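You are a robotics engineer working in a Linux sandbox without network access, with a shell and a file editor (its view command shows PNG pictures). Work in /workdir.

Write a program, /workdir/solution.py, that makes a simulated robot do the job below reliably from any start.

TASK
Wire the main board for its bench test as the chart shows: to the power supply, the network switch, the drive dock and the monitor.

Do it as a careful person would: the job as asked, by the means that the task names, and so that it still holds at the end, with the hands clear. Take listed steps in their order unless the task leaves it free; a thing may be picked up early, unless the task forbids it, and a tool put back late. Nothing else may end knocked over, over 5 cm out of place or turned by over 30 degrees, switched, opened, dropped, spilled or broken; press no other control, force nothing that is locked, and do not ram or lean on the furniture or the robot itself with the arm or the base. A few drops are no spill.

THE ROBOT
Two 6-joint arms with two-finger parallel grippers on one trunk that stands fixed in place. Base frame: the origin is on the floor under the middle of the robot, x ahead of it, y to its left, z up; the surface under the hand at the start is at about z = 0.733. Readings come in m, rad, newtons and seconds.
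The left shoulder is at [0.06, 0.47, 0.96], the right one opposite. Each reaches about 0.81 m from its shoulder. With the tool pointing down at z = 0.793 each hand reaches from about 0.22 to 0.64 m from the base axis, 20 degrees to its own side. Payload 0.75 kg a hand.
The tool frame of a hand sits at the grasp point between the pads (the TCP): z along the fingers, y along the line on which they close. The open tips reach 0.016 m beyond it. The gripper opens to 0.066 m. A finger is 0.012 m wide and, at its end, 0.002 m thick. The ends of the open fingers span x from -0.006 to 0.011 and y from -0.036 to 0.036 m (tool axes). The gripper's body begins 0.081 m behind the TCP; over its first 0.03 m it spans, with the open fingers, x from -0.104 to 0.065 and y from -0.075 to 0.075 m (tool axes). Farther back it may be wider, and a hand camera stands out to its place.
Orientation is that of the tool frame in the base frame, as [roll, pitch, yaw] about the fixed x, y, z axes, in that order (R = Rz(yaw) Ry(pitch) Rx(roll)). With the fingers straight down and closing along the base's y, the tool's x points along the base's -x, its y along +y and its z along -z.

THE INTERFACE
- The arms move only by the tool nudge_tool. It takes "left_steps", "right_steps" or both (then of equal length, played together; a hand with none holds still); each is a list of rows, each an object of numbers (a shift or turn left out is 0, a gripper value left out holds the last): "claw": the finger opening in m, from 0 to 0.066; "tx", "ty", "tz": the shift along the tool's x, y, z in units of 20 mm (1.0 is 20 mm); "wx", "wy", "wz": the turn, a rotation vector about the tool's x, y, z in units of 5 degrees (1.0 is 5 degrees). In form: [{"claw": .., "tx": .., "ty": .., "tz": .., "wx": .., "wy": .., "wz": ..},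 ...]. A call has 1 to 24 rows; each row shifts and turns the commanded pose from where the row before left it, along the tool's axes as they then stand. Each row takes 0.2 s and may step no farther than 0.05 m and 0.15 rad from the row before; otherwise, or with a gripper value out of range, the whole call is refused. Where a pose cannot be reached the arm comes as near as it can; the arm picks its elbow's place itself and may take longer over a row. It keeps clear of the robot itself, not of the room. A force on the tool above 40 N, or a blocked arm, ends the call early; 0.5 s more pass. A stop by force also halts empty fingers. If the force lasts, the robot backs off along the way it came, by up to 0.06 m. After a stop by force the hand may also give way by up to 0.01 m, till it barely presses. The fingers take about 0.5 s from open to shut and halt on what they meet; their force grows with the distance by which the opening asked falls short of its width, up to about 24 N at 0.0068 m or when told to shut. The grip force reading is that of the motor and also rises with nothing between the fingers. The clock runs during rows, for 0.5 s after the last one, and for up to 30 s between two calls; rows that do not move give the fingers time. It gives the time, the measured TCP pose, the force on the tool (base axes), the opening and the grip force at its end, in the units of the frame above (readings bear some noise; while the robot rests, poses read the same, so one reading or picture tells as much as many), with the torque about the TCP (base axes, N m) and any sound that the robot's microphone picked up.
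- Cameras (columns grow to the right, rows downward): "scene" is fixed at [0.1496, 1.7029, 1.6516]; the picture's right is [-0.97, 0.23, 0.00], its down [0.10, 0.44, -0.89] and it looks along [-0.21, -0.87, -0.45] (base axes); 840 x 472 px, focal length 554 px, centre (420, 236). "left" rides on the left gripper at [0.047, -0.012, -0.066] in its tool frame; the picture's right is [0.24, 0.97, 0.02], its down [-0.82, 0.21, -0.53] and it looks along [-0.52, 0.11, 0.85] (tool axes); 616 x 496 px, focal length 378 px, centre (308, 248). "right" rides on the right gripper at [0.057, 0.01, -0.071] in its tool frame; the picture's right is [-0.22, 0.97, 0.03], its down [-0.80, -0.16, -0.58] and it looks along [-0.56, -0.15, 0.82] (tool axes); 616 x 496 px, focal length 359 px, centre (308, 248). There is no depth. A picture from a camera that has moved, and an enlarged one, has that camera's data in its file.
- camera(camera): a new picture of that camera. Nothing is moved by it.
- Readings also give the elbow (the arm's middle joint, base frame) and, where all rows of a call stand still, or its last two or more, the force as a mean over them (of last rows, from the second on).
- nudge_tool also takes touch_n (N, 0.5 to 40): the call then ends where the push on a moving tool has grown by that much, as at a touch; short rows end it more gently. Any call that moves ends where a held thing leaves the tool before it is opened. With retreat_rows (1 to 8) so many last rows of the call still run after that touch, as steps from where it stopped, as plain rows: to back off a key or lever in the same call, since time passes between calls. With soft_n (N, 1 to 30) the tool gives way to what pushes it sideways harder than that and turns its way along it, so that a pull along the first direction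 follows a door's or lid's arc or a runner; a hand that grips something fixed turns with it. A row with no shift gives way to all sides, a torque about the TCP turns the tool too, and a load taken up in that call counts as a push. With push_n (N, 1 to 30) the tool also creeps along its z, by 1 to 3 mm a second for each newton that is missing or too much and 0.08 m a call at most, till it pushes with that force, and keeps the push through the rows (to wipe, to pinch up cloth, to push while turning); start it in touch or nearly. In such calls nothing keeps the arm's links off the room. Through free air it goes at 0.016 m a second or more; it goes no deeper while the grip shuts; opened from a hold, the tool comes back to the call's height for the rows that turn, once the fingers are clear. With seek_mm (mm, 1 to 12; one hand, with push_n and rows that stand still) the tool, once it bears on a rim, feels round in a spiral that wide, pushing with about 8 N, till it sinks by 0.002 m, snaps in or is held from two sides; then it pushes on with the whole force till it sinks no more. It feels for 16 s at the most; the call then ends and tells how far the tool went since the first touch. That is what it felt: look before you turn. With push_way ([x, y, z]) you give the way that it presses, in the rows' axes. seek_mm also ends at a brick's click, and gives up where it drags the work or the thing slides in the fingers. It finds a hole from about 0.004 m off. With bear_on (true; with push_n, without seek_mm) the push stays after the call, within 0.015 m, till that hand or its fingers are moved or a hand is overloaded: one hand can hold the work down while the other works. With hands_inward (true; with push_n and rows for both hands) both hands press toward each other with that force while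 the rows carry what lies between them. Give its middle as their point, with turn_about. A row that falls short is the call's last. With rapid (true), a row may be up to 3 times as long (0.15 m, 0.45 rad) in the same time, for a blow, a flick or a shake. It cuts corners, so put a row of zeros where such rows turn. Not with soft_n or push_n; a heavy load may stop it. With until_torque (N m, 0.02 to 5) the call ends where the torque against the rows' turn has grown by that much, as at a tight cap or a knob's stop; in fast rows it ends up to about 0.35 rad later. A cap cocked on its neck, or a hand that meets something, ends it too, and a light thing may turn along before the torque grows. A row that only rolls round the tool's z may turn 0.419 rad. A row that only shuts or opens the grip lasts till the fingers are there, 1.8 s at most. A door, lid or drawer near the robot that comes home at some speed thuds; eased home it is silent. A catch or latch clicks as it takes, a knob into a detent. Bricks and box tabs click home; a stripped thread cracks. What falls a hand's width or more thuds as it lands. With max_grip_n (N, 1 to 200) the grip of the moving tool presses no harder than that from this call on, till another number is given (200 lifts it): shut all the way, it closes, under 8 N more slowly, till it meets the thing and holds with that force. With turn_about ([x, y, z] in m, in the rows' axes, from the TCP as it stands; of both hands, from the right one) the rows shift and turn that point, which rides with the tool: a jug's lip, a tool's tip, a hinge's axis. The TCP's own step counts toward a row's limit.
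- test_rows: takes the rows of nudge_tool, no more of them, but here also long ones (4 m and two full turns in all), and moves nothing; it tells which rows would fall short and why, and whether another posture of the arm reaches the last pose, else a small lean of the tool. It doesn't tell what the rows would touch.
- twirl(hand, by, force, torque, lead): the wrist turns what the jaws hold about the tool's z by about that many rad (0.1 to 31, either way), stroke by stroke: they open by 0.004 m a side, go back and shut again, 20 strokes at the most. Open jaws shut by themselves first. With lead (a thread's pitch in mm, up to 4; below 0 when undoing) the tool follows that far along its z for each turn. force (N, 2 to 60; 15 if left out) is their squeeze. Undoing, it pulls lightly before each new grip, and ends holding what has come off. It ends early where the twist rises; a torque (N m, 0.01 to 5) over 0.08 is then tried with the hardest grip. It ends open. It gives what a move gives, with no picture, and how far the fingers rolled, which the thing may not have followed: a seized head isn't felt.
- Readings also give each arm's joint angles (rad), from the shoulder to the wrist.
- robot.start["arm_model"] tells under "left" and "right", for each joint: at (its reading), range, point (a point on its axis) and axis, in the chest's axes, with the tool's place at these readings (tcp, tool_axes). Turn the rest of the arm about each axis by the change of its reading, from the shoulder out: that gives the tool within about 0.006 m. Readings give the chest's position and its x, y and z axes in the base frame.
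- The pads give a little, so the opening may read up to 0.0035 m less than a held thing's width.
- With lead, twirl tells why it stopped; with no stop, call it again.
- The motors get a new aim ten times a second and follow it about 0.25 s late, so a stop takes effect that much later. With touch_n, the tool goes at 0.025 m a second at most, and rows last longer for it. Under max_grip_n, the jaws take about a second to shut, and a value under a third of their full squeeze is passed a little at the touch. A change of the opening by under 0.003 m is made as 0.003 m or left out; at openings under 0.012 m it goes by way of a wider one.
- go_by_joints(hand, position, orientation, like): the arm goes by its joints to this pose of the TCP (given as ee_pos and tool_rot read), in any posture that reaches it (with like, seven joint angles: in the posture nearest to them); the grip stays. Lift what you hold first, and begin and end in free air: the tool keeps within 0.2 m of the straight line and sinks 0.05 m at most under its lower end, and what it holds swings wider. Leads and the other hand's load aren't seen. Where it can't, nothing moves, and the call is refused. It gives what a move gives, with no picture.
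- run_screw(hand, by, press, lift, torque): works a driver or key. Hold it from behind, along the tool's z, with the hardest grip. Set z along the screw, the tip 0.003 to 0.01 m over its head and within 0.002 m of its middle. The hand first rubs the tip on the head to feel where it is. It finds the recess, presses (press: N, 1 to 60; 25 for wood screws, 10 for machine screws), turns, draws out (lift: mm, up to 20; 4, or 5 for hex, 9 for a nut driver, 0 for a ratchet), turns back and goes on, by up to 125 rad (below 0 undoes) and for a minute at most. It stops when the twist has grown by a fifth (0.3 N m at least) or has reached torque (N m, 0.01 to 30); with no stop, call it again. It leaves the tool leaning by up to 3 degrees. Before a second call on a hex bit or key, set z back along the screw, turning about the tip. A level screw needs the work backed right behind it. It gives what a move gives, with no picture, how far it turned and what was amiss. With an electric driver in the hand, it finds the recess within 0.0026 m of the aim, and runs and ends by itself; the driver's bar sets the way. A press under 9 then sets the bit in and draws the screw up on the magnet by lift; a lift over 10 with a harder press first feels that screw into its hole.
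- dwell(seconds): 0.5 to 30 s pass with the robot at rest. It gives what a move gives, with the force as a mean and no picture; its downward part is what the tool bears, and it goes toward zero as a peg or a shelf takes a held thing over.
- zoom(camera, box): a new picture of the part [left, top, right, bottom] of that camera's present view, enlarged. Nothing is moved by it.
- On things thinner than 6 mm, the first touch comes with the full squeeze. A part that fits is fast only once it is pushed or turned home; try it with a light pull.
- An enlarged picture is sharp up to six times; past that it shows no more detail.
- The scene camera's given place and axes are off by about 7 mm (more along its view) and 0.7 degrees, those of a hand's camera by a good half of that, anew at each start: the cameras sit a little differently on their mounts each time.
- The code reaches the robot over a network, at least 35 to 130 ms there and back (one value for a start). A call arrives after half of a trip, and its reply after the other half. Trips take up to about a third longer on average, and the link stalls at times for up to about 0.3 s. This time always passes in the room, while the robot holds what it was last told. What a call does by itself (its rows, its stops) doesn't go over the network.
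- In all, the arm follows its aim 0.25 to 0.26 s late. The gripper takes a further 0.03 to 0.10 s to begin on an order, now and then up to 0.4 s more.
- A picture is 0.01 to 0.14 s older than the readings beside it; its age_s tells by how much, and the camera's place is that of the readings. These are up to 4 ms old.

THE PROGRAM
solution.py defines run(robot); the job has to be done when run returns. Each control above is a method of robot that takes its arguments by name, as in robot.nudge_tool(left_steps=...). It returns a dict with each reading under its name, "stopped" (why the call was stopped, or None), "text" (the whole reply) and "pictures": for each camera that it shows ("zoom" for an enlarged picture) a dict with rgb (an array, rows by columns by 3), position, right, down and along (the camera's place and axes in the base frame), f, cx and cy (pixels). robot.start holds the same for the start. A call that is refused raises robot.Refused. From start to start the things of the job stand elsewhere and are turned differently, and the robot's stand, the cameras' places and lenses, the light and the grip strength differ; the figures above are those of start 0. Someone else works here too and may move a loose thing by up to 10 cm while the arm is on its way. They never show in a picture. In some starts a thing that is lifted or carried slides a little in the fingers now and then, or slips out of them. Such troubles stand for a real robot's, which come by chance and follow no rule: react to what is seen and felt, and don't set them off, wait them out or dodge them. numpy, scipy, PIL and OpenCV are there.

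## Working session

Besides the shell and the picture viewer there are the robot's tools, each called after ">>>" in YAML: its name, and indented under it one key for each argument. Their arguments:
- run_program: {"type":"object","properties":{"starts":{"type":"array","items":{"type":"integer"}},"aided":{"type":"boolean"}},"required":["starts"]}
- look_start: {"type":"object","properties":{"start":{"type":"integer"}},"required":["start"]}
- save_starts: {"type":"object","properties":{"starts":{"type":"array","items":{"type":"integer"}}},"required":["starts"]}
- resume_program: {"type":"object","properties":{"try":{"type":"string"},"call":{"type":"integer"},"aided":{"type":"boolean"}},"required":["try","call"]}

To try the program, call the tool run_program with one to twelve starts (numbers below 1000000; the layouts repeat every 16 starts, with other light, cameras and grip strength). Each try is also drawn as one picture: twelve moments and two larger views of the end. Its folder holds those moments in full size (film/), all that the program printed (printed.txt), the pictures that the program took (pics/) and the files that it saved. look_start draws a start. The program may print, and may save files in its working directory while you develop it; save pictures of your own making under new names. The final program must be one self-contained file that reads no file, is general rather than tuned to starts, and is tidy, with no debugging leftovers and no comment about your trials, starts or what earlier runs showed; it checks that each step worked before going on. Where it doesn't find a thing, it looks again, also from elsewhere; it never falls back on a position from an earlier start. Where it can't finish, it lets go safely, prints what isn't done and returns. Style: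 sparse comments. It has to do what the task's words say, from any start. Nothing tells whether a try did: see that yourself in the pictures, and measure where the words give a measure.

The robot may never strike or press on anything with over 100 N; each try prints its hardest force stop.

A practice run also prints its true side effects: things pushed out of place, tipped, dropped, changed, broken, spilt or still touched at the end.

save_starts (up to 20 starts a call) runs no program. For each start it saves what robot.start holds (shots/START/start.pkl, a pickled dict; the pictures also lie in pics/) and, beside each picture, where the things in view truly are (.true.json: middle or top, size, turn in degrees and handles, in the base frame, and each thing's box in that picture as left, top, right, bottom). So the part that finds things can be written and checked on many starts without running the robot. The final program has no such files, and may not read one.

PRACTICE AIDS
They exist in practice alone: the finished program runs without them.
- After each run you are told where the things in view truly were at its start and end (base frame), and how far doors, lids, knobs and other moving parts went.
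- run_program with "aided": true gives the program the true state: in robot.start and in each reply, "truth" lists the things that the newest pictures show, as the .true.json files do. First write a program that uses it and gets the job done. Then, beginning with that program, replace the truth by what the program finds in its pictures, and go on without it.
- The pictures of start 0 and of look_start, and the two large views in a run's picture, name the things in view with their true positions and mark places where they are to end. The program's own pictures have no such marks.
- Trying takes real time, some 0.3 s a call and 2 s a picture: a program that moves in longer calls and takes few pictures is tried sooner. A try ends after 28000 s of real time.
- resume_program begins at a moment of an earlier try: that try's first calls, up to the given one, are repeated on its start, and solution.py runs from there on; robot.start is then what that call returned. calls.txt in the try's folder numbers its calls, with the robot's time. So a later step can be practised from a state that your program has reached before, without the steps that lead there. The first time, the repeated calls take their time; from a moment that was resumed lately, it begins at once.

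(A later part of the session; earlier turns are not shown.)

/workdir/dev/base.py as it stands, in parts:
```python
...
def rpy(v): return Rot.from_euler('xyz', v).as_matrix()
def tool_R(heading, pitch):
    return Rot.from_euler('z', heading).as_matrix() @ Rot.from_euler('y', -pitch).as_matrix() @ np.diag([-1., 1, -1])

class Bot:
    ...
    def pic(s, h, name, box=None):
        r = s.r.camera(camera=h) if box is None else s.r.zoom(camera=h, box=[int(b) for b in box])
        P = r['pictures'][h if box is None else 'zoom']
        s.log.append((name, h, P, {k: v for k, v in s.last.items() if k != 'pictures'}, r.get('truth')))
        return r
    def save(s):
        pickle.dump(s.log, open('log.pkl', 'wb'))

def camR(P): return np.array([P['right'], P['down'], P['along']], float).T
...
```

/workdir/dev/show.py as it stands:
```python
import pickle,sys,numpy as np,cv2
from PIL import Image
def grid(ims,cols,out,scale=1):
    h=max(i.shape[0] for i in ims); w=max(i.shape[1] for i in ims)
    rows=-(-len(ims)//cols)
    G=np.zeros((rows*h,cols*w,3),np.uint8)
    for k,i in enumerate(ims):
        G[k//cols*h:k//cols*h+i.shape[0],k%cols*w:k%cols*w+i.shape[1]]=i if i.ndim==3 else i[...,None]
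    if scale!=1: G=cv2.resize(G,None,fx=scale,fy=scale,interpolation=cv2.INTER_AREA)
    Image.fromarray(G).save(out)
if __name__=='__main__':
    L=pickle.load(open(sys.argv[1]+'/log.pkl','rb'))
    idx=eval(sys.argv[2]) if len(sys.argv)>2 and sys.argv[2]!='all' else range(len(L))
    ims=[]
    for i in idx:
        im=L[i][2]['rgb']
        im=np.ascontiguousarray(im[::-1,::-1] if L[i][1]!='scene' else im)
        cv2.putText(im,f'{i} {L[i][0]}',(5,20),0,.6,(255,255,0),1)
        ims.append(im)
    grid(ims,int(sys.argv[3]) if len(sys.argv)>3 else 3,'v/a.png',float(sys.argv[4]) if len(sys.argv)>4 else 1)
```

View /workdir/v/b.png

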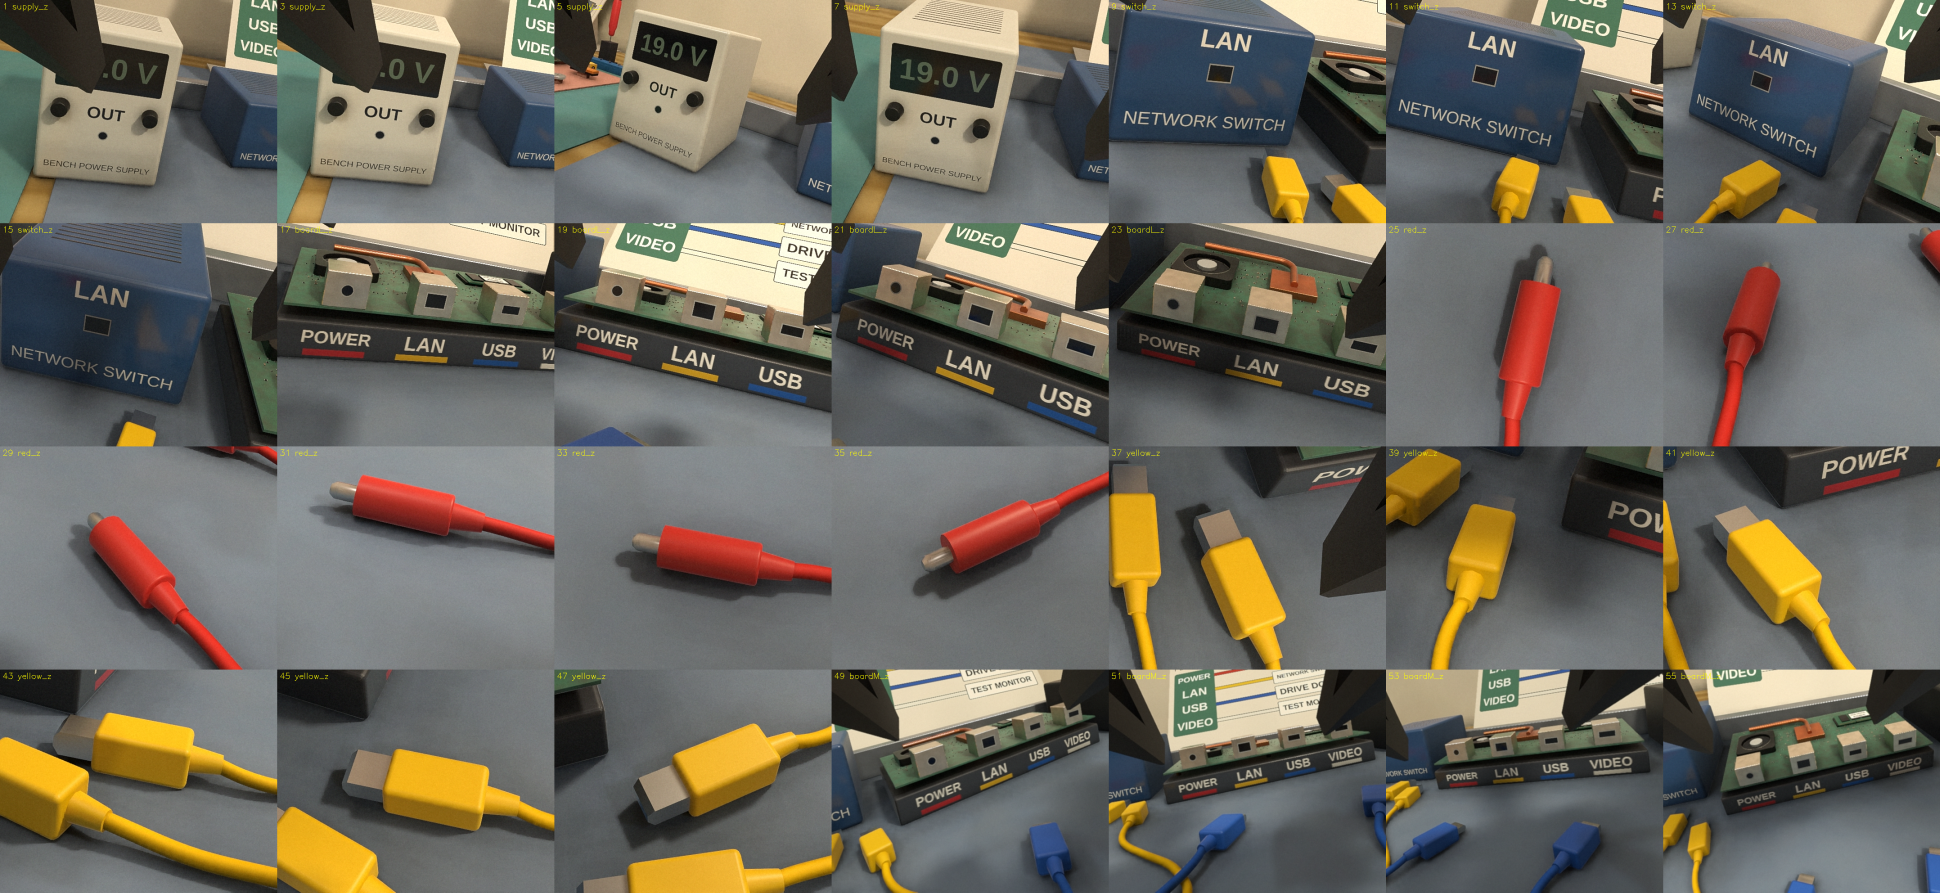

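View /workdir/v/a.png

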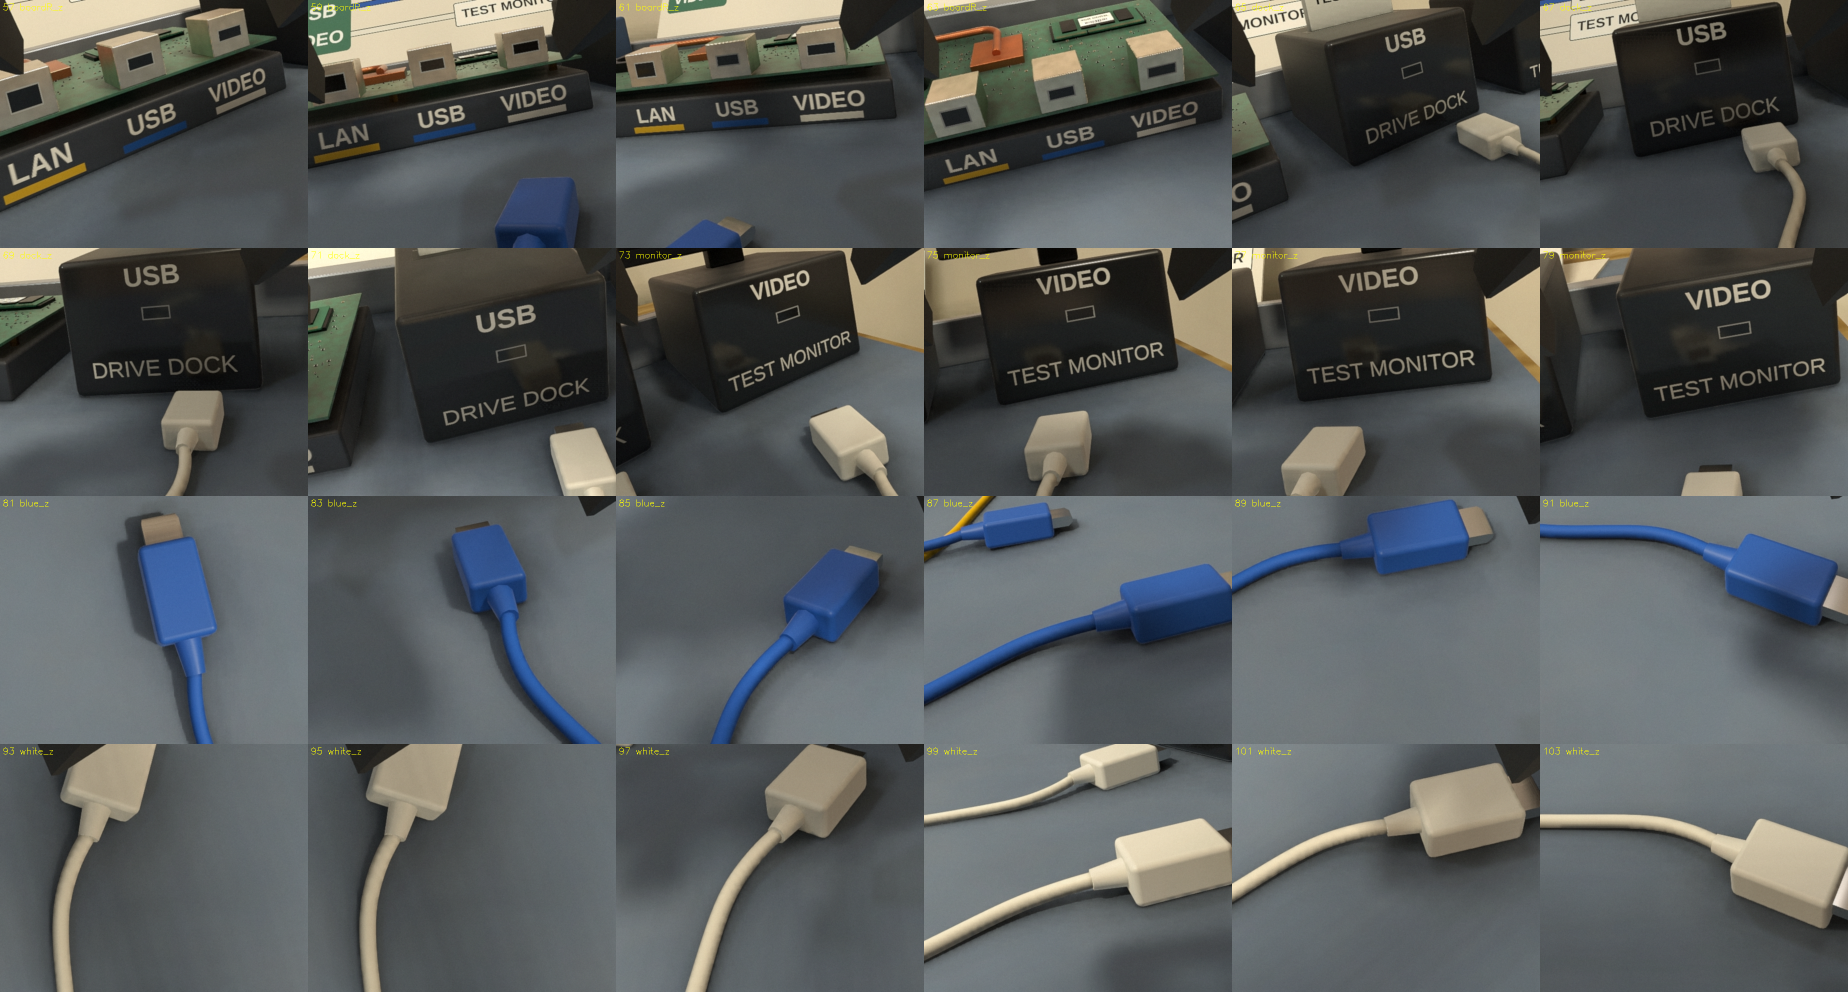

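```bash
cd /workdir && cat >> dev/base.py <<'E'

def rot(ax, a): return Rot.from_euler(ax, a).as_matrix()
T0 = rot('y', -np.pi / 2) @ np.diag([-1., 1, -1])
def ik(h, p, R):
    sg = -1 if h == 'left' else 1
    L1, L2 = 0.3059, 0.3
    w = np.array(p) - 0.2 * R[:, 2] - [0.06, -sg * 0.47, 0.96]
    d = np.linalg.norm(w); az = np.arctan2(w[1], w[0]); el = np.arcsin(w[2] / d)
    e1 = el + np.arccos(np.clip((L1**2 + d * d - L2**2) / (2 * L1 * d), -1, 1))
    e2 = el - np.arccos(np.clip((L2**2 + d * d - L1**2) / (2 * L2 * d), -1, 1))
    a, b, c = Rot.from_matrix((rot('z', az) @ rot('y', -e2)).T @ R @ T0.T).as_euler('XYX')
    q2 = 1.3748 - e1
    wrap = lambda x: (x + np.pi) % (2 * np.pi) - np.pi
    base = [sg * az, q2, 0, np.pi / 2 - q2 - e2]
    return d, np.array(base + [sg * a, b, sg * c]), np.array(base + [sg * wrap(a + np.pi), -b, sg * wrap(c + np.pi)])
E
cat > dev/t.py <<'E'
from base import *
L=pickle.load(open('runs/004_start0/log.pkl','rb'))
for i in [0,2,4,6,8,24,26,72,74,76,78,90,92,94,96]:
    n,h,P,S,T=L[i]
    d,q,q2=ik(h,S[h+'_ee_pos'],rpy(S[h+'_tool_rot']))
    print(n,round(d,3),q.round(2),S[h+'_joint angles'], [l for l in S['text'].split('\n') if ':' not in l[:24] and 'allow' not in l])
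E
python3 dev/t.py
cat > dev/e3.py <<'E'
def run(robot):
    b = Bot(robot)
    def gj(h,p,R):
        d,q,_=ik(h,p,R)
        b.last=robot.go_by_joints(hand=h,position=list(map(float,p)),orientation=list(map(float,Rot.from_matrix(R).as_euler('xyz'))),like=list(map(float,q)))
    gj('right',[0.33,-0.42,0.98],tool_R(0,0))
    for h,sg in (('left',1),('right',-1)):
        for y in (0.04,0.22,0.40):
            gj(h,[0.29,sg*y,0.92],tool_R(-sg*0.12,np.radians(38)))
            b.pic(h,'far')
        for y in (0.38,0.22,0.06):
            gj(h,[0.36,sg*y,0.93],tool_R(-sg*0.12,np.radians(10)))
            b.pic(h,'top')
        gj(h,[0.33,sg*0.42,0.98],tool_R(0,0))
    b.save()
E
cat dev/base.py dev/e3.py > solution.py
```

```text
supply 0.222 [ 0.52 -0.18  0.    2.59 -0.97  0.05  1.08] [0.522, -0.176, 0.0, 2.59, -0.97, 0.049, 1.08] ["left hand out of reach, approached as far as the arm can: row 12 (row 12: the arm can't take that pose from this posture; short by 0.018 m and 0.052 rad)"]
supply 0.221 [ 0.52 -0.18  0.    2.59 -1.02  0.05  1.13] [0.52, -0.176, 0.0, 2.59, -1.031, 0.045, 1.141] ["left hand out of reach, approached as far as the arm can: row 1 (row 1: the arm can't take that pose from this posture; short by 0.013 m and 0.087 rad)"]
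supply 0.304 [ 1.04  0.28  0.    2.29 -1.34  0.86  2.38] [1.035, 0.278, 0.0, 2.288, -1.346, 0.859, 2.384] []
supply 0.295 [ 0.61 -0.06  0.    2.32 -0.54  0.49  0.91] [0.611, -0.065, 0.0, 2.321, -0.531, 0.494, 0.908] []
switch 0.367 [ 0.75  0.44  0.    2.04 -2.2   0.31  2.46] [0.752, 0.436, 0.0, 2.037, -2.197, 0.311, 2.452] []
red 0.49 [0.52 0.63 0.   1.45 0.17 1.34 0.42] [0.52, 0.628, 0.0, 1.452, 0.175, 1.34, 0.415] []
red 0.316 [ 0.86  0.22  0.    2.24 -0.73  0.49  1.45] [0.86, 0.223, 0.0, 2.238, -0.728, 0.49, 1.445] []
monitor 0.308 [ 0.61  0.34  0.    2.27 -1.54  0.74  2.43] [0.611, 0.34, 0.0, 2.271, -1.545, 0.735, 2.426] []
monitor 0.222 [ 0.41  0.32  0.    2.59 -2.52  0.75  2.97] [0.408, 0.319, 0.0, 2.585, -2.522, 0.749, 2.965] []
monitor 0.215 [ 0.19  0.25  0.    2.61 -3.    0.62  3.06] [0.19, 0.25, 0.0, 2.613, -2.995, 0.623, 3.058] ['right hand out of reach, approached as far as the arm can: row 3 (row 3: joint 6 at its end (1 is at the shoulder); short by 0.012 m and 0.105 rad)']
monitor 0.274 [ 0.24  0.13  0.    2.4  -1.6   0.17  1.81] [0.241, 0.127, 0.0, 2.4, -1.588, 0.166, 1.798] ["right hand out of reach, approached as far as the arm can: row 3 (row 3: the arm can't take that pose from this posture; short by 0.004 m and 0.035 rad)"]
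blue 0.446 [ 0.64  0.52  0.    1.68  0.31  0.86 -1.36] [0.642, 0.522, 0.0, 1.682, -2.834, -0.86, 1.787] []
white 0.462 [ 0.28  0.56  0.    1.61  0.16  1.16 -0.08] [0.278, 0.56, 0.0, 1.606, -2.976, -1.164, 3.06] ['right hand out of reach, approached as far as the arm can: row 15 (row 15: joint 6 at its end (1 is at the shoulder); short by 0.009 m and 0.105 rad)']
white 0.46 [ 0.27  0.56  0.    1.61  0.17  1.15 -0.08] [0.272, 0.56, 0.0, 1.613, -2.972, -1.15, 3.056] ['right hand out of reach, approached as far as the arm can: row 1 (row 1: joint 6 at its end (1 is at the shoulder); short by 0.005 m and 0.087 rad)']
white 0.285 [ 0.12  0.19  0.    2.36  0.67  0.24 -0.99] [0.117, 0.195, 0.0, 2.358, -2.475, -0.237, 2.155] []
```

>>> run_program:
  starts: [0,1,2,3,4,5,6,7,8,9,10,11]
  aided: true

```text
start 0: the program ran to its end; ended at 24 s after 27 calls; force stops 0; side effects: none; picture: runs/005_start0/film.png
truly, at the start (base frame, m): red lead middle [0.308, 0.162, 0.735]; red plug middle [0.397, 0.229, 0.74], turned -92.0 degrees; red plug middle [0.442, 0.159, 0.74], turned -63.0 degrees; yellow lead middle [0.392, 0.048, 0.737]; yellow plug middle [0.519, 0.085, 0.74], turned -100.0 degrees; yellow plug middle [0.496, 0.054, 0.74], turned -83.0 degrees; blue lead middle [0.301, -0.038, 0.737]; blue plug middle [0.414, -0.027, 0.74], turned -118.0 degrees; blue plug middle [0.407, -0.128, 0.739], turned -117.0 degrees; white lead middle [0.362, -0.32, 0.736]; white plug middle [0.494, -0.302, 0.74], turned -92.0 degrees; white plug middle [0.457, -0.39, 0.74], turned -108.0 degrees; drive dock middle [0.594, -0.279, 0.794], turned -87.0 degrees; test monitor middle [0.59, -0.427, 0.833], turned -95.0 degrees; main board test rig middle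 [0.588, -0.082, 0.76], turned -90.0 degrees; network switch middle [0.626, 0.112, 0.77], turned -92.0 degrees
truly, at the end (base frame, m): red lead middle [0.308, 0.162, 0.735]; red plug middle [0.397, 0.229, 0.74], turned -92.0 degrees; red plug middle [0.442, 0.159, 0.74], turned -63.0 degrees; yellow lead middle [0.392, 0.048, 0.737]; yellow plug middle [0.519, 0.085, 0.74], turned -100.0 degrees; yellow plug middle [0.496, 0.054, 0.74], turned -83.0 degrees; blue lead middle [0.301, -0.038, 0.737]; blue plug middle [0.414, -0.027, 0.74], turned -118.0 degrees; blue plug middle [0.407, -0.128, 0.739], turned -117.0 degrees; white lead middle [0.362, -0.32, 0.736]; white plug middle [0.494, -0.302, 0.74], turned -92.0 degrees; white plug middle [0.457, -0.39, 0.74], turned -108.0 degrees; test monitor middle [0.59, -0.427, 0.833], turned -95.0 degrees; wireless card middle [0.57, 0.494, 0.746], turned -95.0 degrees; bench power supply middle [0.592, 0.293, 0.796], turned -97.0 degrees; drive dock middle [0.594, -0.279, 0.794], turned -87.0 degrees

start 1: the program ran to its end; ended at 23 s after 27 calls; force stops 0; side effects: none; picture: runs/005_start1/film.png
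truly, at the start (base frame, m): red lead middle [0.274, 0.239, 0.735]; red plug middle [0.382, 0.298, 0.741], turned -80.0 degrees; red plug middle [0.399, 0.21, 0.741], turned -86.0 degrees; yellow lead middle [0.334, 0.068, 0.739]; yellow plug middle [0.479, 0.12, 0.741], turned -80.0 degrees; yellow plug middle [0.42, 0.012, 0.741], turned -84.0 degrees; blue lead middle [0.282, -0.053, 0.737]; blue plug middle [0.382, -0.047, 0.74], turned -119.0 degrees; blue plug middle [0.402, -0.116, 0.74], turned -91.0 degrees; white lead middle [0.325, -0.256, 0.737]; white plug middle [0.455, -0.277, 0.741], turned -122.0 degrees; white plug middle [0.397, -0.351, 0.741], turned -102.0 degrees; network switch middle [0.608, 0.134, 0.77], turned -107.0 degrees; drive dock middle [0.585, -0.263, 0.793], turned -96.0 degrees; main board test rig middle [0.582, -0.062, 0.761], turned -100.0 degrees; bench power supply middle [0.61, 0.299, 0.796], turned -132.0 degrees
truly, at the end (base frame, m): red lead middle [0.274, 0.239, 0.735]; red plug middle [0.382, 0.298, 0.741], turned -80.0 degrees; red plug middle [0.399, 0.21, 0.741], turned -86.0 degrees; yellow lead middle [0.334, 0.068, 0.739]; yellow plug middle [0.479, 0.12, 0.741], turned -80.0 degrees; yellow plug middle [0.42, 0.012, 0.741], turned -84.0 degrees; blue lead middle [0.282, -0.053, 0.737]; blue plug middle [0.382, -0.047, 0.74], turned -119.0 degrees; blue plug middle [0.402, -0.116, 0.74], turned -91.0 degrees; white lead middle [0.325, -0.256, 0.737]; white plug middle [0.455, -0.277, 0.741], turned -122.0 degrees; white plug middle [0.397, -0.351, 0.741], turned -102.0 degrees; test monitor middle [0.557, -0.396, 0.831], turned -97.0 degrees; wireless card middle [0.566, 0.524, 0.748], turned -96.0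 degrees; bench power supply middle [0.61, 0.299, 0.796], turned -132.0 degrees; drive dock middle [0.585, -0.263, 0.793], turned -96.0 degrees

start 2: the program ran to its end; ended at 23 s after 27 calls; force stops 0; side effects: none; picture: runs/005_start2/film.png
truly, at the start (base frame, m): red lead middle [0.303, 0.309, 0.739]; red plug middle [0.389, 0.409, 0.743], turned -54.0 degrees; red plug middle [0.428, 0.318, 0.743], turned -69.0 degrees; yellow lead middle [0.346, 0.169, 0.739]; yellow plug middle [0.477, 0.196, 0.743], turned -78.0 degrees; yellow plug middle [0.45, 0.13, 0.743], turned -86.0 degrees; blue lead middle [0.354, -0.089, 0.739]; blue plug middle [0.447, -0.084, 0.742], turned -144.0 degrees; blue plug middle [0.465, -0.193, 0.742], turned -119.0 degrees; white lead middle [0.266, -0.355, 0.738]; white plug middle [0.334, -0.239, 0.743], turned -51.0 degrees; white plug middle [0.381, -0.326, 0.743], turned -39.0 degrees; network switch middle [0.57, 0.248, 0.773], turned -89.0 degrees; drive dock middle [0.602, -0.176, 0.798], turned -87.0 degrees; main board test rig middle [0.586, 0.019, 0.764], turned -90.0 degrees; test monitor middle [0.608, -0.311, 0.837], turned -87.0 degrees
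truly, at the end (base frame, m): red lead middle [0.303, 0.309, 0.739]; red plug middle [0.389, 0.409, 0.743], turned -54.0 degrees; red plug middle [0.428, 0.318, 0.743], turned -69.0 degrees; yellow lead middle [0.346, 0.169, 0.739]; yellow plug middle [0.477, 0.196, 0.743], turned -78.0 degrees; yellow plug middle [0.45, 0.13, 0.743], turned -86.0 degrees; blue lead middle [0.354, -0.089, 0.739]; blue plug middle [0.447, -0.084, 0.742], turned -144.0 degrees; blue plug middle [0.465, -0.193, 0.742], turned -119.0 degrees; white lead middle [0.266, -0.355, 0.738]; white plug middle [0.334, -0.239, 0.743], turned -51.0 degrees; white plug middle [0.381, -0.326, 0.743], turned -39.0 degrees; bench power supply middle [0.525, 0.41, 0.8], turned -126.0 degrees; wireless card middle [0.462, 0.599, 0.749], turned -87.0 degrees; test monitor middle [0.608, -0.311, 0.837], turned -87.0 degrees; clock coin cell middle [0.527, 0.607, 0.749], turned -87.0 degrees

start 3: the program ran to its end; ended at 25 s after 27 calls; force stops 0; side effects: none; picture: runs/005_start3/film.png
truly, at the start (base frame, m): red lead middle [0.316, 0.214, 0.745]; red plug middle [0.352, 0.298, 0.748], turned -55.0 degrees; red plug middle [0.419, 0.307, 0.748], turned -46.0 degrees; yellow lead middle [0.293, 0.061, 0.745]; yellow plug middle [0.406, 0.116, 0.749], turned -85.0 degrees; yellow plug middle [0.418, 0.007, 0.749], turned -96.0 degrees; blue lead middle [0.319, -0.148, 0.746]; blue plug middle [0.406, -0.09, 0.748], turned -77.0 degrees; blue plug middle [0.439, -0.127, 0.75], turned -88.0 degrees; white lead middle [0.346, -0.119, 0.746]; white plug middle [0.478, -0.125, 0.748], turned -144.0 degrees; white plug middle [0.409, -0.236, 0.748], turned -115.0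 degrees; network switch middle [0.554, 0.242, 0.778], turned -86.0 degrees; bench power supply middle [0.474, 0.413, 0.804], turned -91.0 degrees; drive dock middle [0.559, -0.153, 0.801], turned -87.0 degrees; main board test rig middle [0.555, 0.038, 0.769], turned -81.0 degrees
truly, at the end (base frame, m): red lead middle [0.316, 0.214, 0.745]; red plug middle [0.352, 0.298, 0.748], turned -55.0 degrees; yellow lead middle [0.293, 0.061, 0.745]; yellow plug middle [0.406, 0.116, 0.749], turned -85.0 degrees; yellow plug middle [0.418, 0.007, 0.749], turned -96.0 degrees; blue lead middle [0.319, -0.148, 0.746]; blue plug middle [0.406, -0.09, 0.748], turned -77.0 degrees; blue plug middle [0.439, -0.127, 0.75], turned -88.0 degrees; white lead middle [0.346, -0.119, 0.746]; white plug middle [0.478, -0.125, 0.748], turned -144.0 degrees; white plug middle [0.409, -0.236, 0.748], turned -115.0 degrees; bench power supply middle [0.474, 0.413, 0.804], turned -91.0 degrees; test monitor middle [0.587, -0.309, 0.839], turned -82.0 degrees; network switch middle [0.554, 0.242, 0.778], turned -86.0 degrees; drive dock middle [0.559, -0.153, 0.801], turned -87.0 degrees

start 4: the program ran to its end; ended at 24 s after 27 calls; force stops 0; side effects: none; picture: runs/005_start4/film.png
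truly, at the start (base frame, m): red lead middle [0.322, 0.199, 0.746]; red plug middle [0.448, 0.246, 0.75], turned -91.0 degrees; red plug middle [0.43, 0.168, 0.75], turned -73.0 degrees; yellow lead middle [0.314, -0.029, 0.746]; yellow plug middle [0.398, 0.067, 0.75], turned -61.0 degrees; yellow plug middle [0.44, -0.011, 0.751], turned -59.0 degrees; blue lead middle [0.358, -0.055, 0.747]; blue plug middle [0.487, -0.105, 0.749], turned -127.0 degrees; blue plug middle [0.4, -0.166, 0.749], turned -135.0 degrees; white lead middle [0.364, -0.338, 0.746]; white plug middle [0.458, -0.243, 0.75], turned -65.0 degrees; white plug middle [0.474, -0.319, 0.75], turned -55.0 degrees; drive dock middle [0.599, -0.296, 0.804], turned -92.0 degrees; test monitor middle [0.588, -0.434, 0.843], turned -88.0 degrees; main board test rig middle [0.607, -0.096, 0.771], turned -89.0 degrees; network switch middle [0.59, 0.114, 0.78], turned -87.0 degrees
truly, at the end (base frame, m): red lead middle [0.322, 0.199, 0.746]; red plug middle [0.448, 0.246, 0.75], turned -91.0 degrees; red plug middle [0.43, 0.168, 0.75], turned -73.0 degrees; yellow lead middle [0.314, -0.029, 0.746]; yellow plug middle [0.398, 0.067, 0.75], turned -61.0 degrees; yellow plug middle [0.44, -0.011, 0.751], turned -59.0 degrees; blue lead middle [0.358, -0.055, 0.747]; blue plug middle [0.487, -0.105, 0.749], turned -127.0 degrees; blue plug middle [0.4, -0.166, 0.749], turned -135.0 degrees; white lead middle [0.364, -0.338, 0.746]; white plug middle [0.458, -0.243, 0.75], turned -65.0 degrees; white plug middle [0.474, -0.319, 0.75], turned -55.0 degrees; bench power supply middle [0.54, 0.279, 0.807], turned -37.0 degrees; test monitor middle [0.588, -0.434, 0.843], turned -88.0 degrees;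 green memory card middle [0.507, 0.564, 0.756], turned -90.0 degrees; drive dock middle [0.599, -0.296, 0.804], turned -92.0 degrees

start 5: the program ran to its end; ended at 24 s after 27 calls; force stops 0; side effects: none; picture: runs/005_start5/film.png
truly, at the start (base frame, m): red lead middle [0.259, 0.346, 0.739]; red plug middle [0.394, 0.38, 0.742], turned -87.0 degrees; red plug middle [0.357, 0.302, 0.742], turned -92.0 degrees; yellow lead middle [0.301, 0.212, 0.739]; yellow plug middle [0.383, 0.142, 0.743], turned -169.0 degrees; yellow plug middle [0.369, 0.11, 0.743], turned -123.0 degrees; blue lead middle [0.301, -0.183, 0.741]; blue plug middle [0.357, -0.127, 0.742], turned -45.0 degrees; blue plug middle [0.439, -0.125, 0.742], turned -48.0 degrees; white lead middle [0.261, -0.248, 0.739]; white plug middle [0.376, -0.28, 0.742], turned -120.0 degrees; white plug middle [0.351, -0.333, 0.742], turned -119.0 degrees; drive dock middle [0.57, -0.173, 0.798], turned -84.0 degrees; main board test rig middle [0.545, 0.024, 0.764], turned -81.0 degrees; test monitor middle [0.583, -0.317, 0.838], turned -87.0 degrees; network switch middle [0.554, 0.232, 0.773], turned -87.0 degrees
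truly, at the end (base frame, m): red lead middle [0.259, 0.346, 0.739]; red plug middle [0.394, 0.38, 0.742], turned -87.0 degrees; red plug middle [0.357, 0.302, 0.742], turned -92.0 degrees; yellow lead middle [0.301, 0.212, 0.739]; yellow plug middle [0.383, 0.142, 0.743], turned -169.0 degrees; yellow plug middle [0.369, 0.11, 0.743], turned -123.0 degrees; blue lead middle [0.301, -0.183, 0.741]; blue plug middle [0.357, -0.127, 0.742], turned -45.0 degrees; blue plug middle [0.439, -0.125, 0.742], turned -48.0 degrees; white lead middle [0.261, -0.248, 0.739]; white plug middle [0.376, -0.28, 0.742], turned -120.0 degrees; white plug middle [0.351, -0.333, 0.742], turned -119.0 degrees; bench power supply middle [0.531, 0.365, 0.801], turned -77.0 degrees; test monitor middle [0.583, -0.317, 0.838], turned -87.0 degrees; green memory card middle [0.426, 0.671, 0.748], turned -87.0 degrees; network switch middle [0.554, 0.232, 0.773], turned -87.0 degrees

start 6: the program ran to its end; ended at 24 s after 27 calls; force stops 0; side effects: none; picture: runs/005_start6/film.png
truly, at the start (base frame, m): red lead middle [0.265, 0.288, 0.748]; red plug middle [0.399, 0.24, 0.753], turned -123.0 degrees; red plug middle [0.316, 0.194, 0.753], turned -118.0 degrees; yellow lead middle [0.312, 0.081, 0.75]; yellow plug middle [0.426, 0.139, 0.753], turned -83.0 degrees; yellow plug middle [0.436, 0.05, 0.753], turned -85.0 degrees; blue lead middle [0.254, -0.017, 0.75]; blue plug middle [0.372, 0.004, 0.753], turned -108.0 degrees; blue plug middle [0.365, -0.081, 0.752], turned -100.0 degrees; white lead middle [0.262, -0.273, 0.749]; white plug middle [0.353, -0.182, 0.753], turned -60.0 degrees; white plug middle [0.385, -0.27, 0.753], turned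 -75.0 degrees; network switch middle [0.571, 0.162, 0.783], turned -99.0 degrees; main board test rig middle [0.556, -0.042, 0.774], turned -102.0 degrees; drive dock middle [0.532, -0.233, 0.807], turned -99.0 degrees; bench power supply middle [0.573, 0.362, 0.81], turned -124.0 degrees
truly, at the end (base frame, m): red lead middle [0.265, 0.288, 0.748]; red plug middle [0.399, 0.24, 0.753], turned -123.0 degrees; red plug middle [0.316, 0.194, 0.753], turned -118.0 degrees; yellow lead middle [0.312, 0.081, 0.75]; yellow plug middle [0.426, 0.139, 0.753], turned -83.0 degrees; yellow plug middle [0.436, 0.05, 0.753], turned -85.0 degrees; blue lead middle [0.254, -0.017, 0.75]; blue plug middle [0.372, 0.004, 0.753], turned -108.0 degrees; blue plug middle [0.365, -0.081, 0.752], turned -100.0 degrees; white lead middle [0.262, -0.273, 0.749]; white plug middle [0.353, -0.182, 0.753], turned -60.0 degrees; white plug middle [0.385, -0.27, 0.753], turned -75.0 degrees; test monitor middle [0.535, -0.379, 0.847], turned -96.0 degrees; bench power supply middle [0.573, 0.362, 0.81], turned -124.0 degrees; drive dock middle [0.532, -0.233, 0.807], turned -99.0 degrees; green memory card middle [0.535, 0.621, 0.759], turned -96.0 degrees

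start 7: the program ran to its end; ended at 25 s after 27 calls; force stops 0; side effects: none; picture: runs/005_start7/film.png
truly, at the start (base frame, m): red lead middle [0.268, 0.197, 0.729]; red plug middle [0.391, 0.221, 0.734], turned -100.0 degrees; red plug middle [0.376, 0.133, 0.734], turned -99.0 degrees; yellow lead middle [0.381, 0.261, 0.731]; yellow plug middle [0.484, 0.197, 0.734], turned -158.0 degrees; yellow plug middle [0.435, 0.158, 0.734], turned -153.0 degrees; blue lead middle [0.303, -0.092, 0.73]; blue plug middle [0.414, -0.122, 0.733], turned -125.0 degrees; blue plug middle [0.378, -0.203, 0.733], turned -131.0 degrees; white lead middle [0.356, -0.294, 0.73]; white plug middle [0.493, -0.299, 0.734], turned -117.0 degrees; white plug middle [0.439, -0.358, 0.734], turned -94.0 degrees; drive dock middle [0.556, -0.17, 0.786], turned -93.0 degrees; network switch middle [0.593, 0.225, 0.763], turned -82.0 degrees; test monitor middle [0.601, -0.335, 0.824], turned -92.0 degrees; main board test rig middle [0.601, 0.009, 0.754], turned -95.0 degrees
truly, at the end (base frame, m): red lead middle [0.268, 0.197, 0.729]; red plug middle [0.391, 0.221, 0.734], turned -100.0 degrees; red plug middle [0.376, 0.133, 0.734], turned -99.0 degrees; yellow lead middle [0.381, 0.261, 0.731]; yellow plug middle [0.484, 0.197, 0.734], turned -158.0 degrees; yellow plug middle [0.435, 0.158, 0.734], turned -153.0 degrees; blue lead middle [0.303, -0.092, 0.73]; blue plug middle [0.414, -0.122, 0.733], turned -125.0 degrees; blue plug middle [0.378, -0.203, 0.733], turned -131.0 degrees; white lead middle [0.356, -0.294, 0.73]; white plug middle [0.493, -0.299, 0.734], turned -117.0 degrees; white plug middle [0.439, -0.358, 0.734], turned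 -94.0 degrees; bench power supply middle [0.597, 0.367, 0.789], turned -63.0 degrees; test monitor middle [0.601, -0.335, 0.824], turned -92.0 degrees; network switch middle [0.593, 0.225, 0.763], turned -82.0 degrees; drive dock middle [0.556, -0.17, 0.786], turned -93.0 degrees

start 8: the program ran to its end; ended at 24 s after 27 calls; force stops 0; side effects: none; picture: runs/005_start8/film.png
truly, at the start (base frame, m): red lead middle [0.303, 0.374, 0.74]; red plug middle [0.422, 0.441, 0.744], turned -73.0 degrees; red plug middle [0.413, 0.324, 0.744], turned -103.0 degrees; yellow lead middle [0.375, 0.204, 0.74]; yellow plug middle [0.47, 0.283, 0.744], turned -65.0 degrees; yellow plug middle [0.508, 0.177, 0.744], turned -88.0 degrees; blue lead middle [0.363, 0.028, 0.74]; blue plug middle [0.507, -0.003, 0.743], turned -128.0 degrees; blue plug middle [0.422, -0.052, 0.743], turned -103.0 degrees; white lead middle [0.422, -0.245, 0.74]; white plug middle [0.421, -0.101, 0.744], turned -26.0 degrees; white plug middle [0.537, -0.185, 0.744], turned -26.0 degrees; network switch middle [0.58, 0.325, 0.773], turned -74.0 degrees; bench power supply middle [0.539, 0.507, 0.799], turned -81.0 degrees; drive dock middle [0.663, -0.056, 0.797], turned -85.0 degrees; main board test rig middle [0.608, 0.129, 0.764], turned -79.0 degrees
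truly, at the end (base frame, m): red lead middle [0.303, 0.374, 0.74]; red plug middle [0.413, 0.324, 0.744], turned -103.0 degrees; yellow lead middle [0.375, 0.204, 0.74]; yellow plug middle [0.47, 0.283, 0.744], turned -65.0 degrees; yellow plug middle [0.508, 0.177, 0.744], turned -88.0 degrees; blue lead middle [0.363, 0.028, 0.74]; blue plug middle [0.507, -0.003, 0.743], turned -128.0 degrees; blue plug middle [0.422, -0.052, 0.743], turned -103.0 degrees; white lead middle [0.422, -0.245, 0.74]; white plug middle [0.421, -0.101, 0.744], turned -26.0 degrees; white plug middle [0.537, -0.185, 0.744], turned -26.0 degrees; bench power supply middle [0.539, 0.507, 0.799], turned -81.0 degrees; network switch middle [0.58, 0.325, 0.773], turned -74.0 degrees; test monitor middle [0.678, -0.209, 0.835], turned -84.0 degrees

start 9: the program ran to its end; ended at 25 s after 27 calls; force stops 0; side effects: none; picture: runs/005_start9/film.png
truly, at the start (base frame, m): red lead middle [0.291, 0.345, 0.731]; red plug middle [0.4, 0.363, 0.734], turned -111.0 degrees; red plug middle [0.405, 0.265, 0.734], turned -115.0 degrees; yellow lead middle [0.263, 0.12, 0.731]; yellow plug middle [0.353, 0.236, 0.735], turned -49.0 degrees; yellow plug middle [0.367, 0.136, 0.735], turned -45.0 degrees; blue lead middle [0.329, -0.073, 0.731]; blue plug middle [0.349, 0.048, 0.734], turned -19.0 degrees; blue plug middle [0.439, -0.003, 0.734], turned -40.0 degrees; white lead middle [0.317, -0.223, 0.731]; white plug middle [0.39, -0.203, 0.735], turned -126.0 degrees; white plug middle [0.443, -0.191, 0.734], turned -58.0 degrees; bench power supply middle [0.465, 0.454, 0.789], turned -73.0 degrees; network switch middle [0.501, 0.31, 0.763], turned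 -86.0 degrees; main board test rig middle [0.534, 0.098, 0.754], turned -78.0 degrees; wireless card middle [0.406, 0.672, 0.741], turned -86.0 degrees
truly, at the end (base frame, m): red lead middle [0.291, 0.345, 0.731]; red plug middle [0.405, 0.265, 0.734], turned -115.0 degrees; yellow lead middle [0.263, 0.12, 0.731]; yellow plug middle [0.353, 0.236, 0.735], turned -49.0 degrees; yellow plug middle [0.367, 0.136, 0.735], turned -45.0 degrees; blue lead middle [0.329, -0.073, 0.731]; blue plug middle [0.349, 0.048, 0.734], turned -19.0 degrees; blue plug middle [0.439, -0.003, 0.734], turned -40.0 degrees; white lead middle [0.317, -0.223, 0.731]; white plug middle [0.39, -0.203, 0.735], turned -126.0 degrees; white plug middle [0.443, -0.191, 0.734], turned -58.0 degrees; bench power supply middle [0.465, 0.454, 0.789], turned -73.0 degrees; network switch middle [0.501, 0.31, 0.763], turned -86.0 degrees; test monitor middle [0.569, -0.235, 0.824], turned -86.0 degrees; drive dock middle [0.534, -0.096, 0.787], turned -84.0 degrees; main board test rig middle [0.534, 0.098, 0.754], turned -78.0 degrees

start 10: the program ran to its end; ended at 25 s after 27 calls; force stops 0; side effects: none; picture: runs/005_start10/film.png
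truly, at the start (base frame, m): red lead middle [0.301, 0.283, 0.749]; red plug middle [0.444, 0.283, 0.753], turned -102.0 degrees; red plug middle [0.376, 0.197, 0.753], turned -109.0 degrees; yellow lead middle [0.291, 0.015, 0.75]; yellow plug middle [0.401, 0.066, 0.754], turned -105.0 degrees; yellow plug middle [0.416, -0.059, 0.754], turned -83.0 degrees; blue lead middle [0.339, -0.17, 0.749]; blue plug middle [0.444, -0.097, 0.753], turned -69.0 degrees; blue plug middle [0.465, -0.208, 0.753], turned -90.0 degrees; white lead middle [0.346, -0.331, 0.749]; white plug middle [0.458, -0.274, 0.753], turned -88.0 degrees; white plug middle [0.46, -0.341, 0.753], turned -66.0 degrees; network switch middle [0.592, 0.166, 0.783], turned -114.0 degrees
truly, at the end (base frame, m): red lead middle [0.301, 0.283, 0.749]; red plug middle [0.444, 0.283, 0.753], turned -102.0 degrees; red plug middle [0.376, 0.197, 0.753], turned -109.0 degrees; yellow lead middle [0.291, 0.015, 0.75]; yellow plug middle [0.401, 0.066, 0.754], turned -105.0 degrees; yellow plug middle [0.416, -0.059, 0.754], turned -83.0 degrees; blue lead middle [0.339, -0.17, 0.749]; blue plug middle [0.444, -0.097, 0.753], turned -69.0 degrees; blue plug middle [0.465, -0.208, 0.753], turned -90.0 degrees; white lead middle [0.346, -0.331, 0.749]; white plug middle [0.458, -0.274, 0.753], turned -88.0 degrees; white plug middle [0.46, -0.341, 0.753], turned -66.0 degrees; test monitor middle [0.575, -0.401, 0.845], turned -94.0 degrees; bench power supply middle [0.567, 0.34, 0.809], turned -82.0 degrees; wireless card middle [0.532, 0.519, 0.76], turned -94.0 degrees; drive dock middle [0.568, -0.251, 0.807], turned -94.0 degrees

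start 11: the program ran to its end; ended at 26 s after 27 calls; force stops 0; side effects: none; picture: runs/005_start11/film.png
truly, at the start (base frame, m): red lead middle [0.308, 0.409, 0.734]; red plug middle [0.449, 0.372, 0.738], turned -123.0 degrees; red plug middle [0.351, 0.3, 0.738], turned -126.0 degrees; yellow lead middle [0.293, 0.201, 0.734]; yellow plug middle [0.414, 0.217, 0.738], turned -112.0 degrees; yellow plug middle [0.402, 0.128, 0.738], turned -99.0 degrees; blue lead middle [0.265, 0.053, 0.734]; blue plug middle [0.374, 0.007, 0.737], turned -130.0 degrees; blue plug middle [0.341, -0.043, 0.737], turned -127.0 degrees; white lead middle [0.295, -0.249, 0.734]; white plug middle [0.399, -0.199, 0.738], turned -92.0 degrees; white plug middle [0.411, -0.239, 0.738], turned -58.0 degrees; network switch middle [0.567, 0.293, 0.768], turned -92.0 degrees; bench power supply middle [0.533, 0.432, 0.795], turned -84.0 degrees; main board test rig middle [0.583, 0.052, 0.759], turned -85.0 degrees; drive dock middle [0.572, -0.146, 0.793], turned -89.0 degrees
truly, at the end (base frame, m): red lead middle [0.308, 0.409, 0.734]; red plug middle [0.449, 0.372, 0.738], turned -123.0 degrees; red plug middle [0.351, 0.3, 0.738], turned -126.0 degrees; yellow lead middle [0.293, 0.201, 0.734]; yellow plug middle [0.414, 0.217, 0.738], turned -112.0 degrees; yellow plug middle [0.402, 0.128, 0.738], turned -99.0 degrees; blue lead middle [0.265, 0.053, 0.734]; blue plug middle [0.374, 0.007, 0.737], turned -130.0 degrees; blue plug middle [0.341, -0.043, 0.737], turned -127.0 degrees; white lead middle [0.295, -0.249, 0.734]; white plug middle [0.399, -0.199, 0.738], turned -92.0 degrees; white plug middle [0.411, -0.239, 0.738], turned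 -58.0 degrees; bench power supply middle [0.533, 0.432, 0.795], turned -84.0 degrees; network switch middle [0.567, 0.293, 0.768], turned -92.0 degrees; test monitor middle [0.614, -0.295, 0.832], turned -88.0 degrees; square processor middle [0.487, 0.704, 0.744], turned -95.0 degrees
```

```bash
cd /workdir; python3 dev/show.py runs/005_start4 '[2,1,0,6,7,8,3,4,5,11,10,9]' 6 0.52
```

```text
(no output)
```

View /workdir/v/a.png

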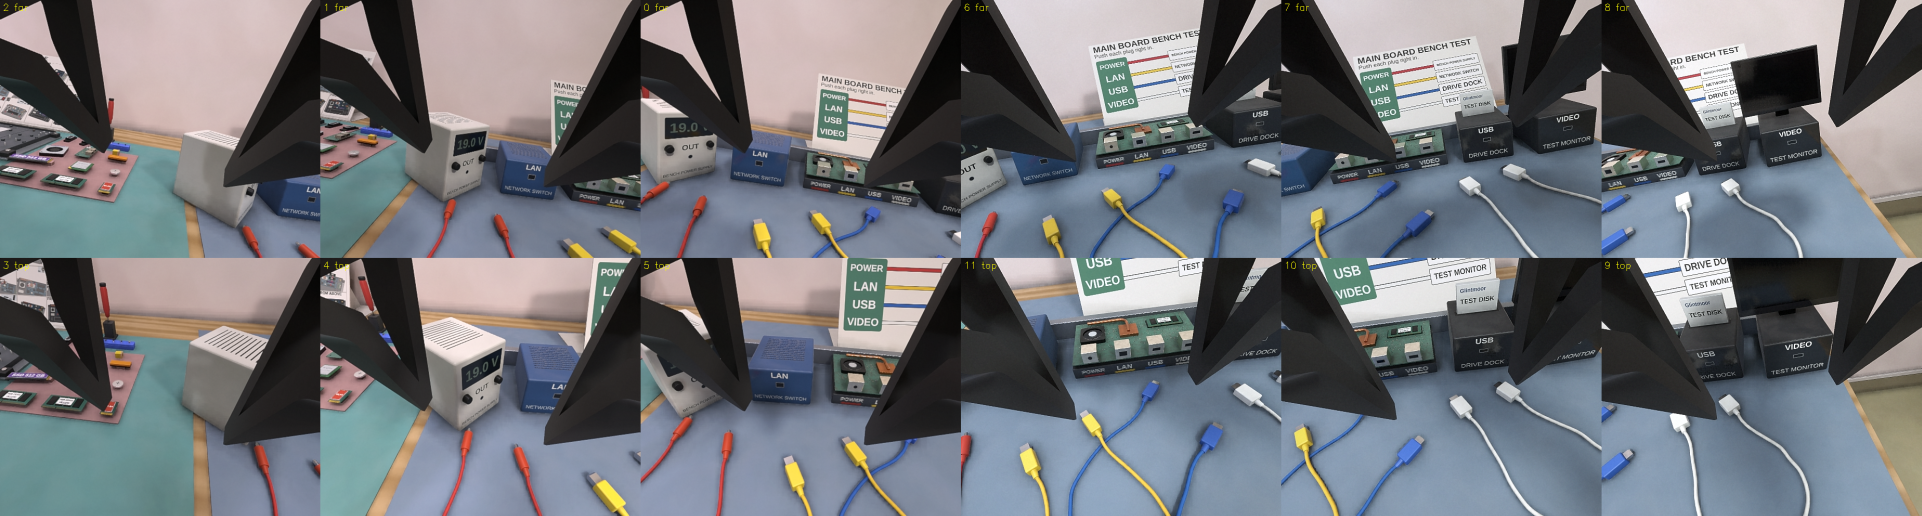

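```bash
cd /workdir && cat > dev/mk1.py <<'E'
from base import *
from show import grid
L=pickle.load(open('runs/004_start0/log.pkl','rb'))
DEV={'supply':((0.592,0.293),-97,.097,.127,.119),'switch':((0.626,0.112),-92,.107,.073,.127),'board':((0.588,-0.082),-90,.234,.055,.127),'dock':((0.594,-0.279),-87,.097,.08,.127),'monitor':((0.59,-0.427),-95,.107,.08,.127)}
def Kof(P): return np.array([[P['f'],0,P['cx']-.5],[0,P['f'],P['cy']-.5],[0,0,1]])
def init_pose(P,name):
    c,yaw,w,h,dep=DEV[name]; R=rot('z',np.radians(yaw+90)); o=np.array([*c,.733])-R[:,0]*dep/2
    C=camR(P); return Rot.from_matrix(C.T@R).as_matrix(), C.T@(o-P['position'])
def Hof(P,R,t,y0,z0,px,x=0):
    return Kof(P)@np.c_[-R[:,1]*px,-R[:,2]*px,t+R@[x,y0,z0]]
def rect(P,R,t,y0,z0,px,size,x=0,img=None):
    return cv2.warpPerspective(P['rgb'] if img is None else img,Hof(P,R,t,y0,z0,px,x),size,flags=cv2.INTER_CUBIC|cv2.WARP_INVERSE_MAP)
if __name__=='__main__':
    ims=[]
    for name,i in (('supply',7),('switch',11),('dock',69),('monitor',77),('board',19),('board',61)):
        P=L[i][2]; R,t=init_pose(P,name)
        y0={19:.14,61:.02}.get(i,.08)
        im=rect(P,R,t,y0,.13,.00025,(640,600))
        for k in range(0,640,40):
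            cv2.line(im,(k,0),(k,6),(255,0,0)); cv2.line(im,(0,k),(6,k),(255,0,0))
        ims.append(im)
    grid(ims,3,'v/a.png')
E
python3 dev/mk1.py
```

```text
(no output)
```

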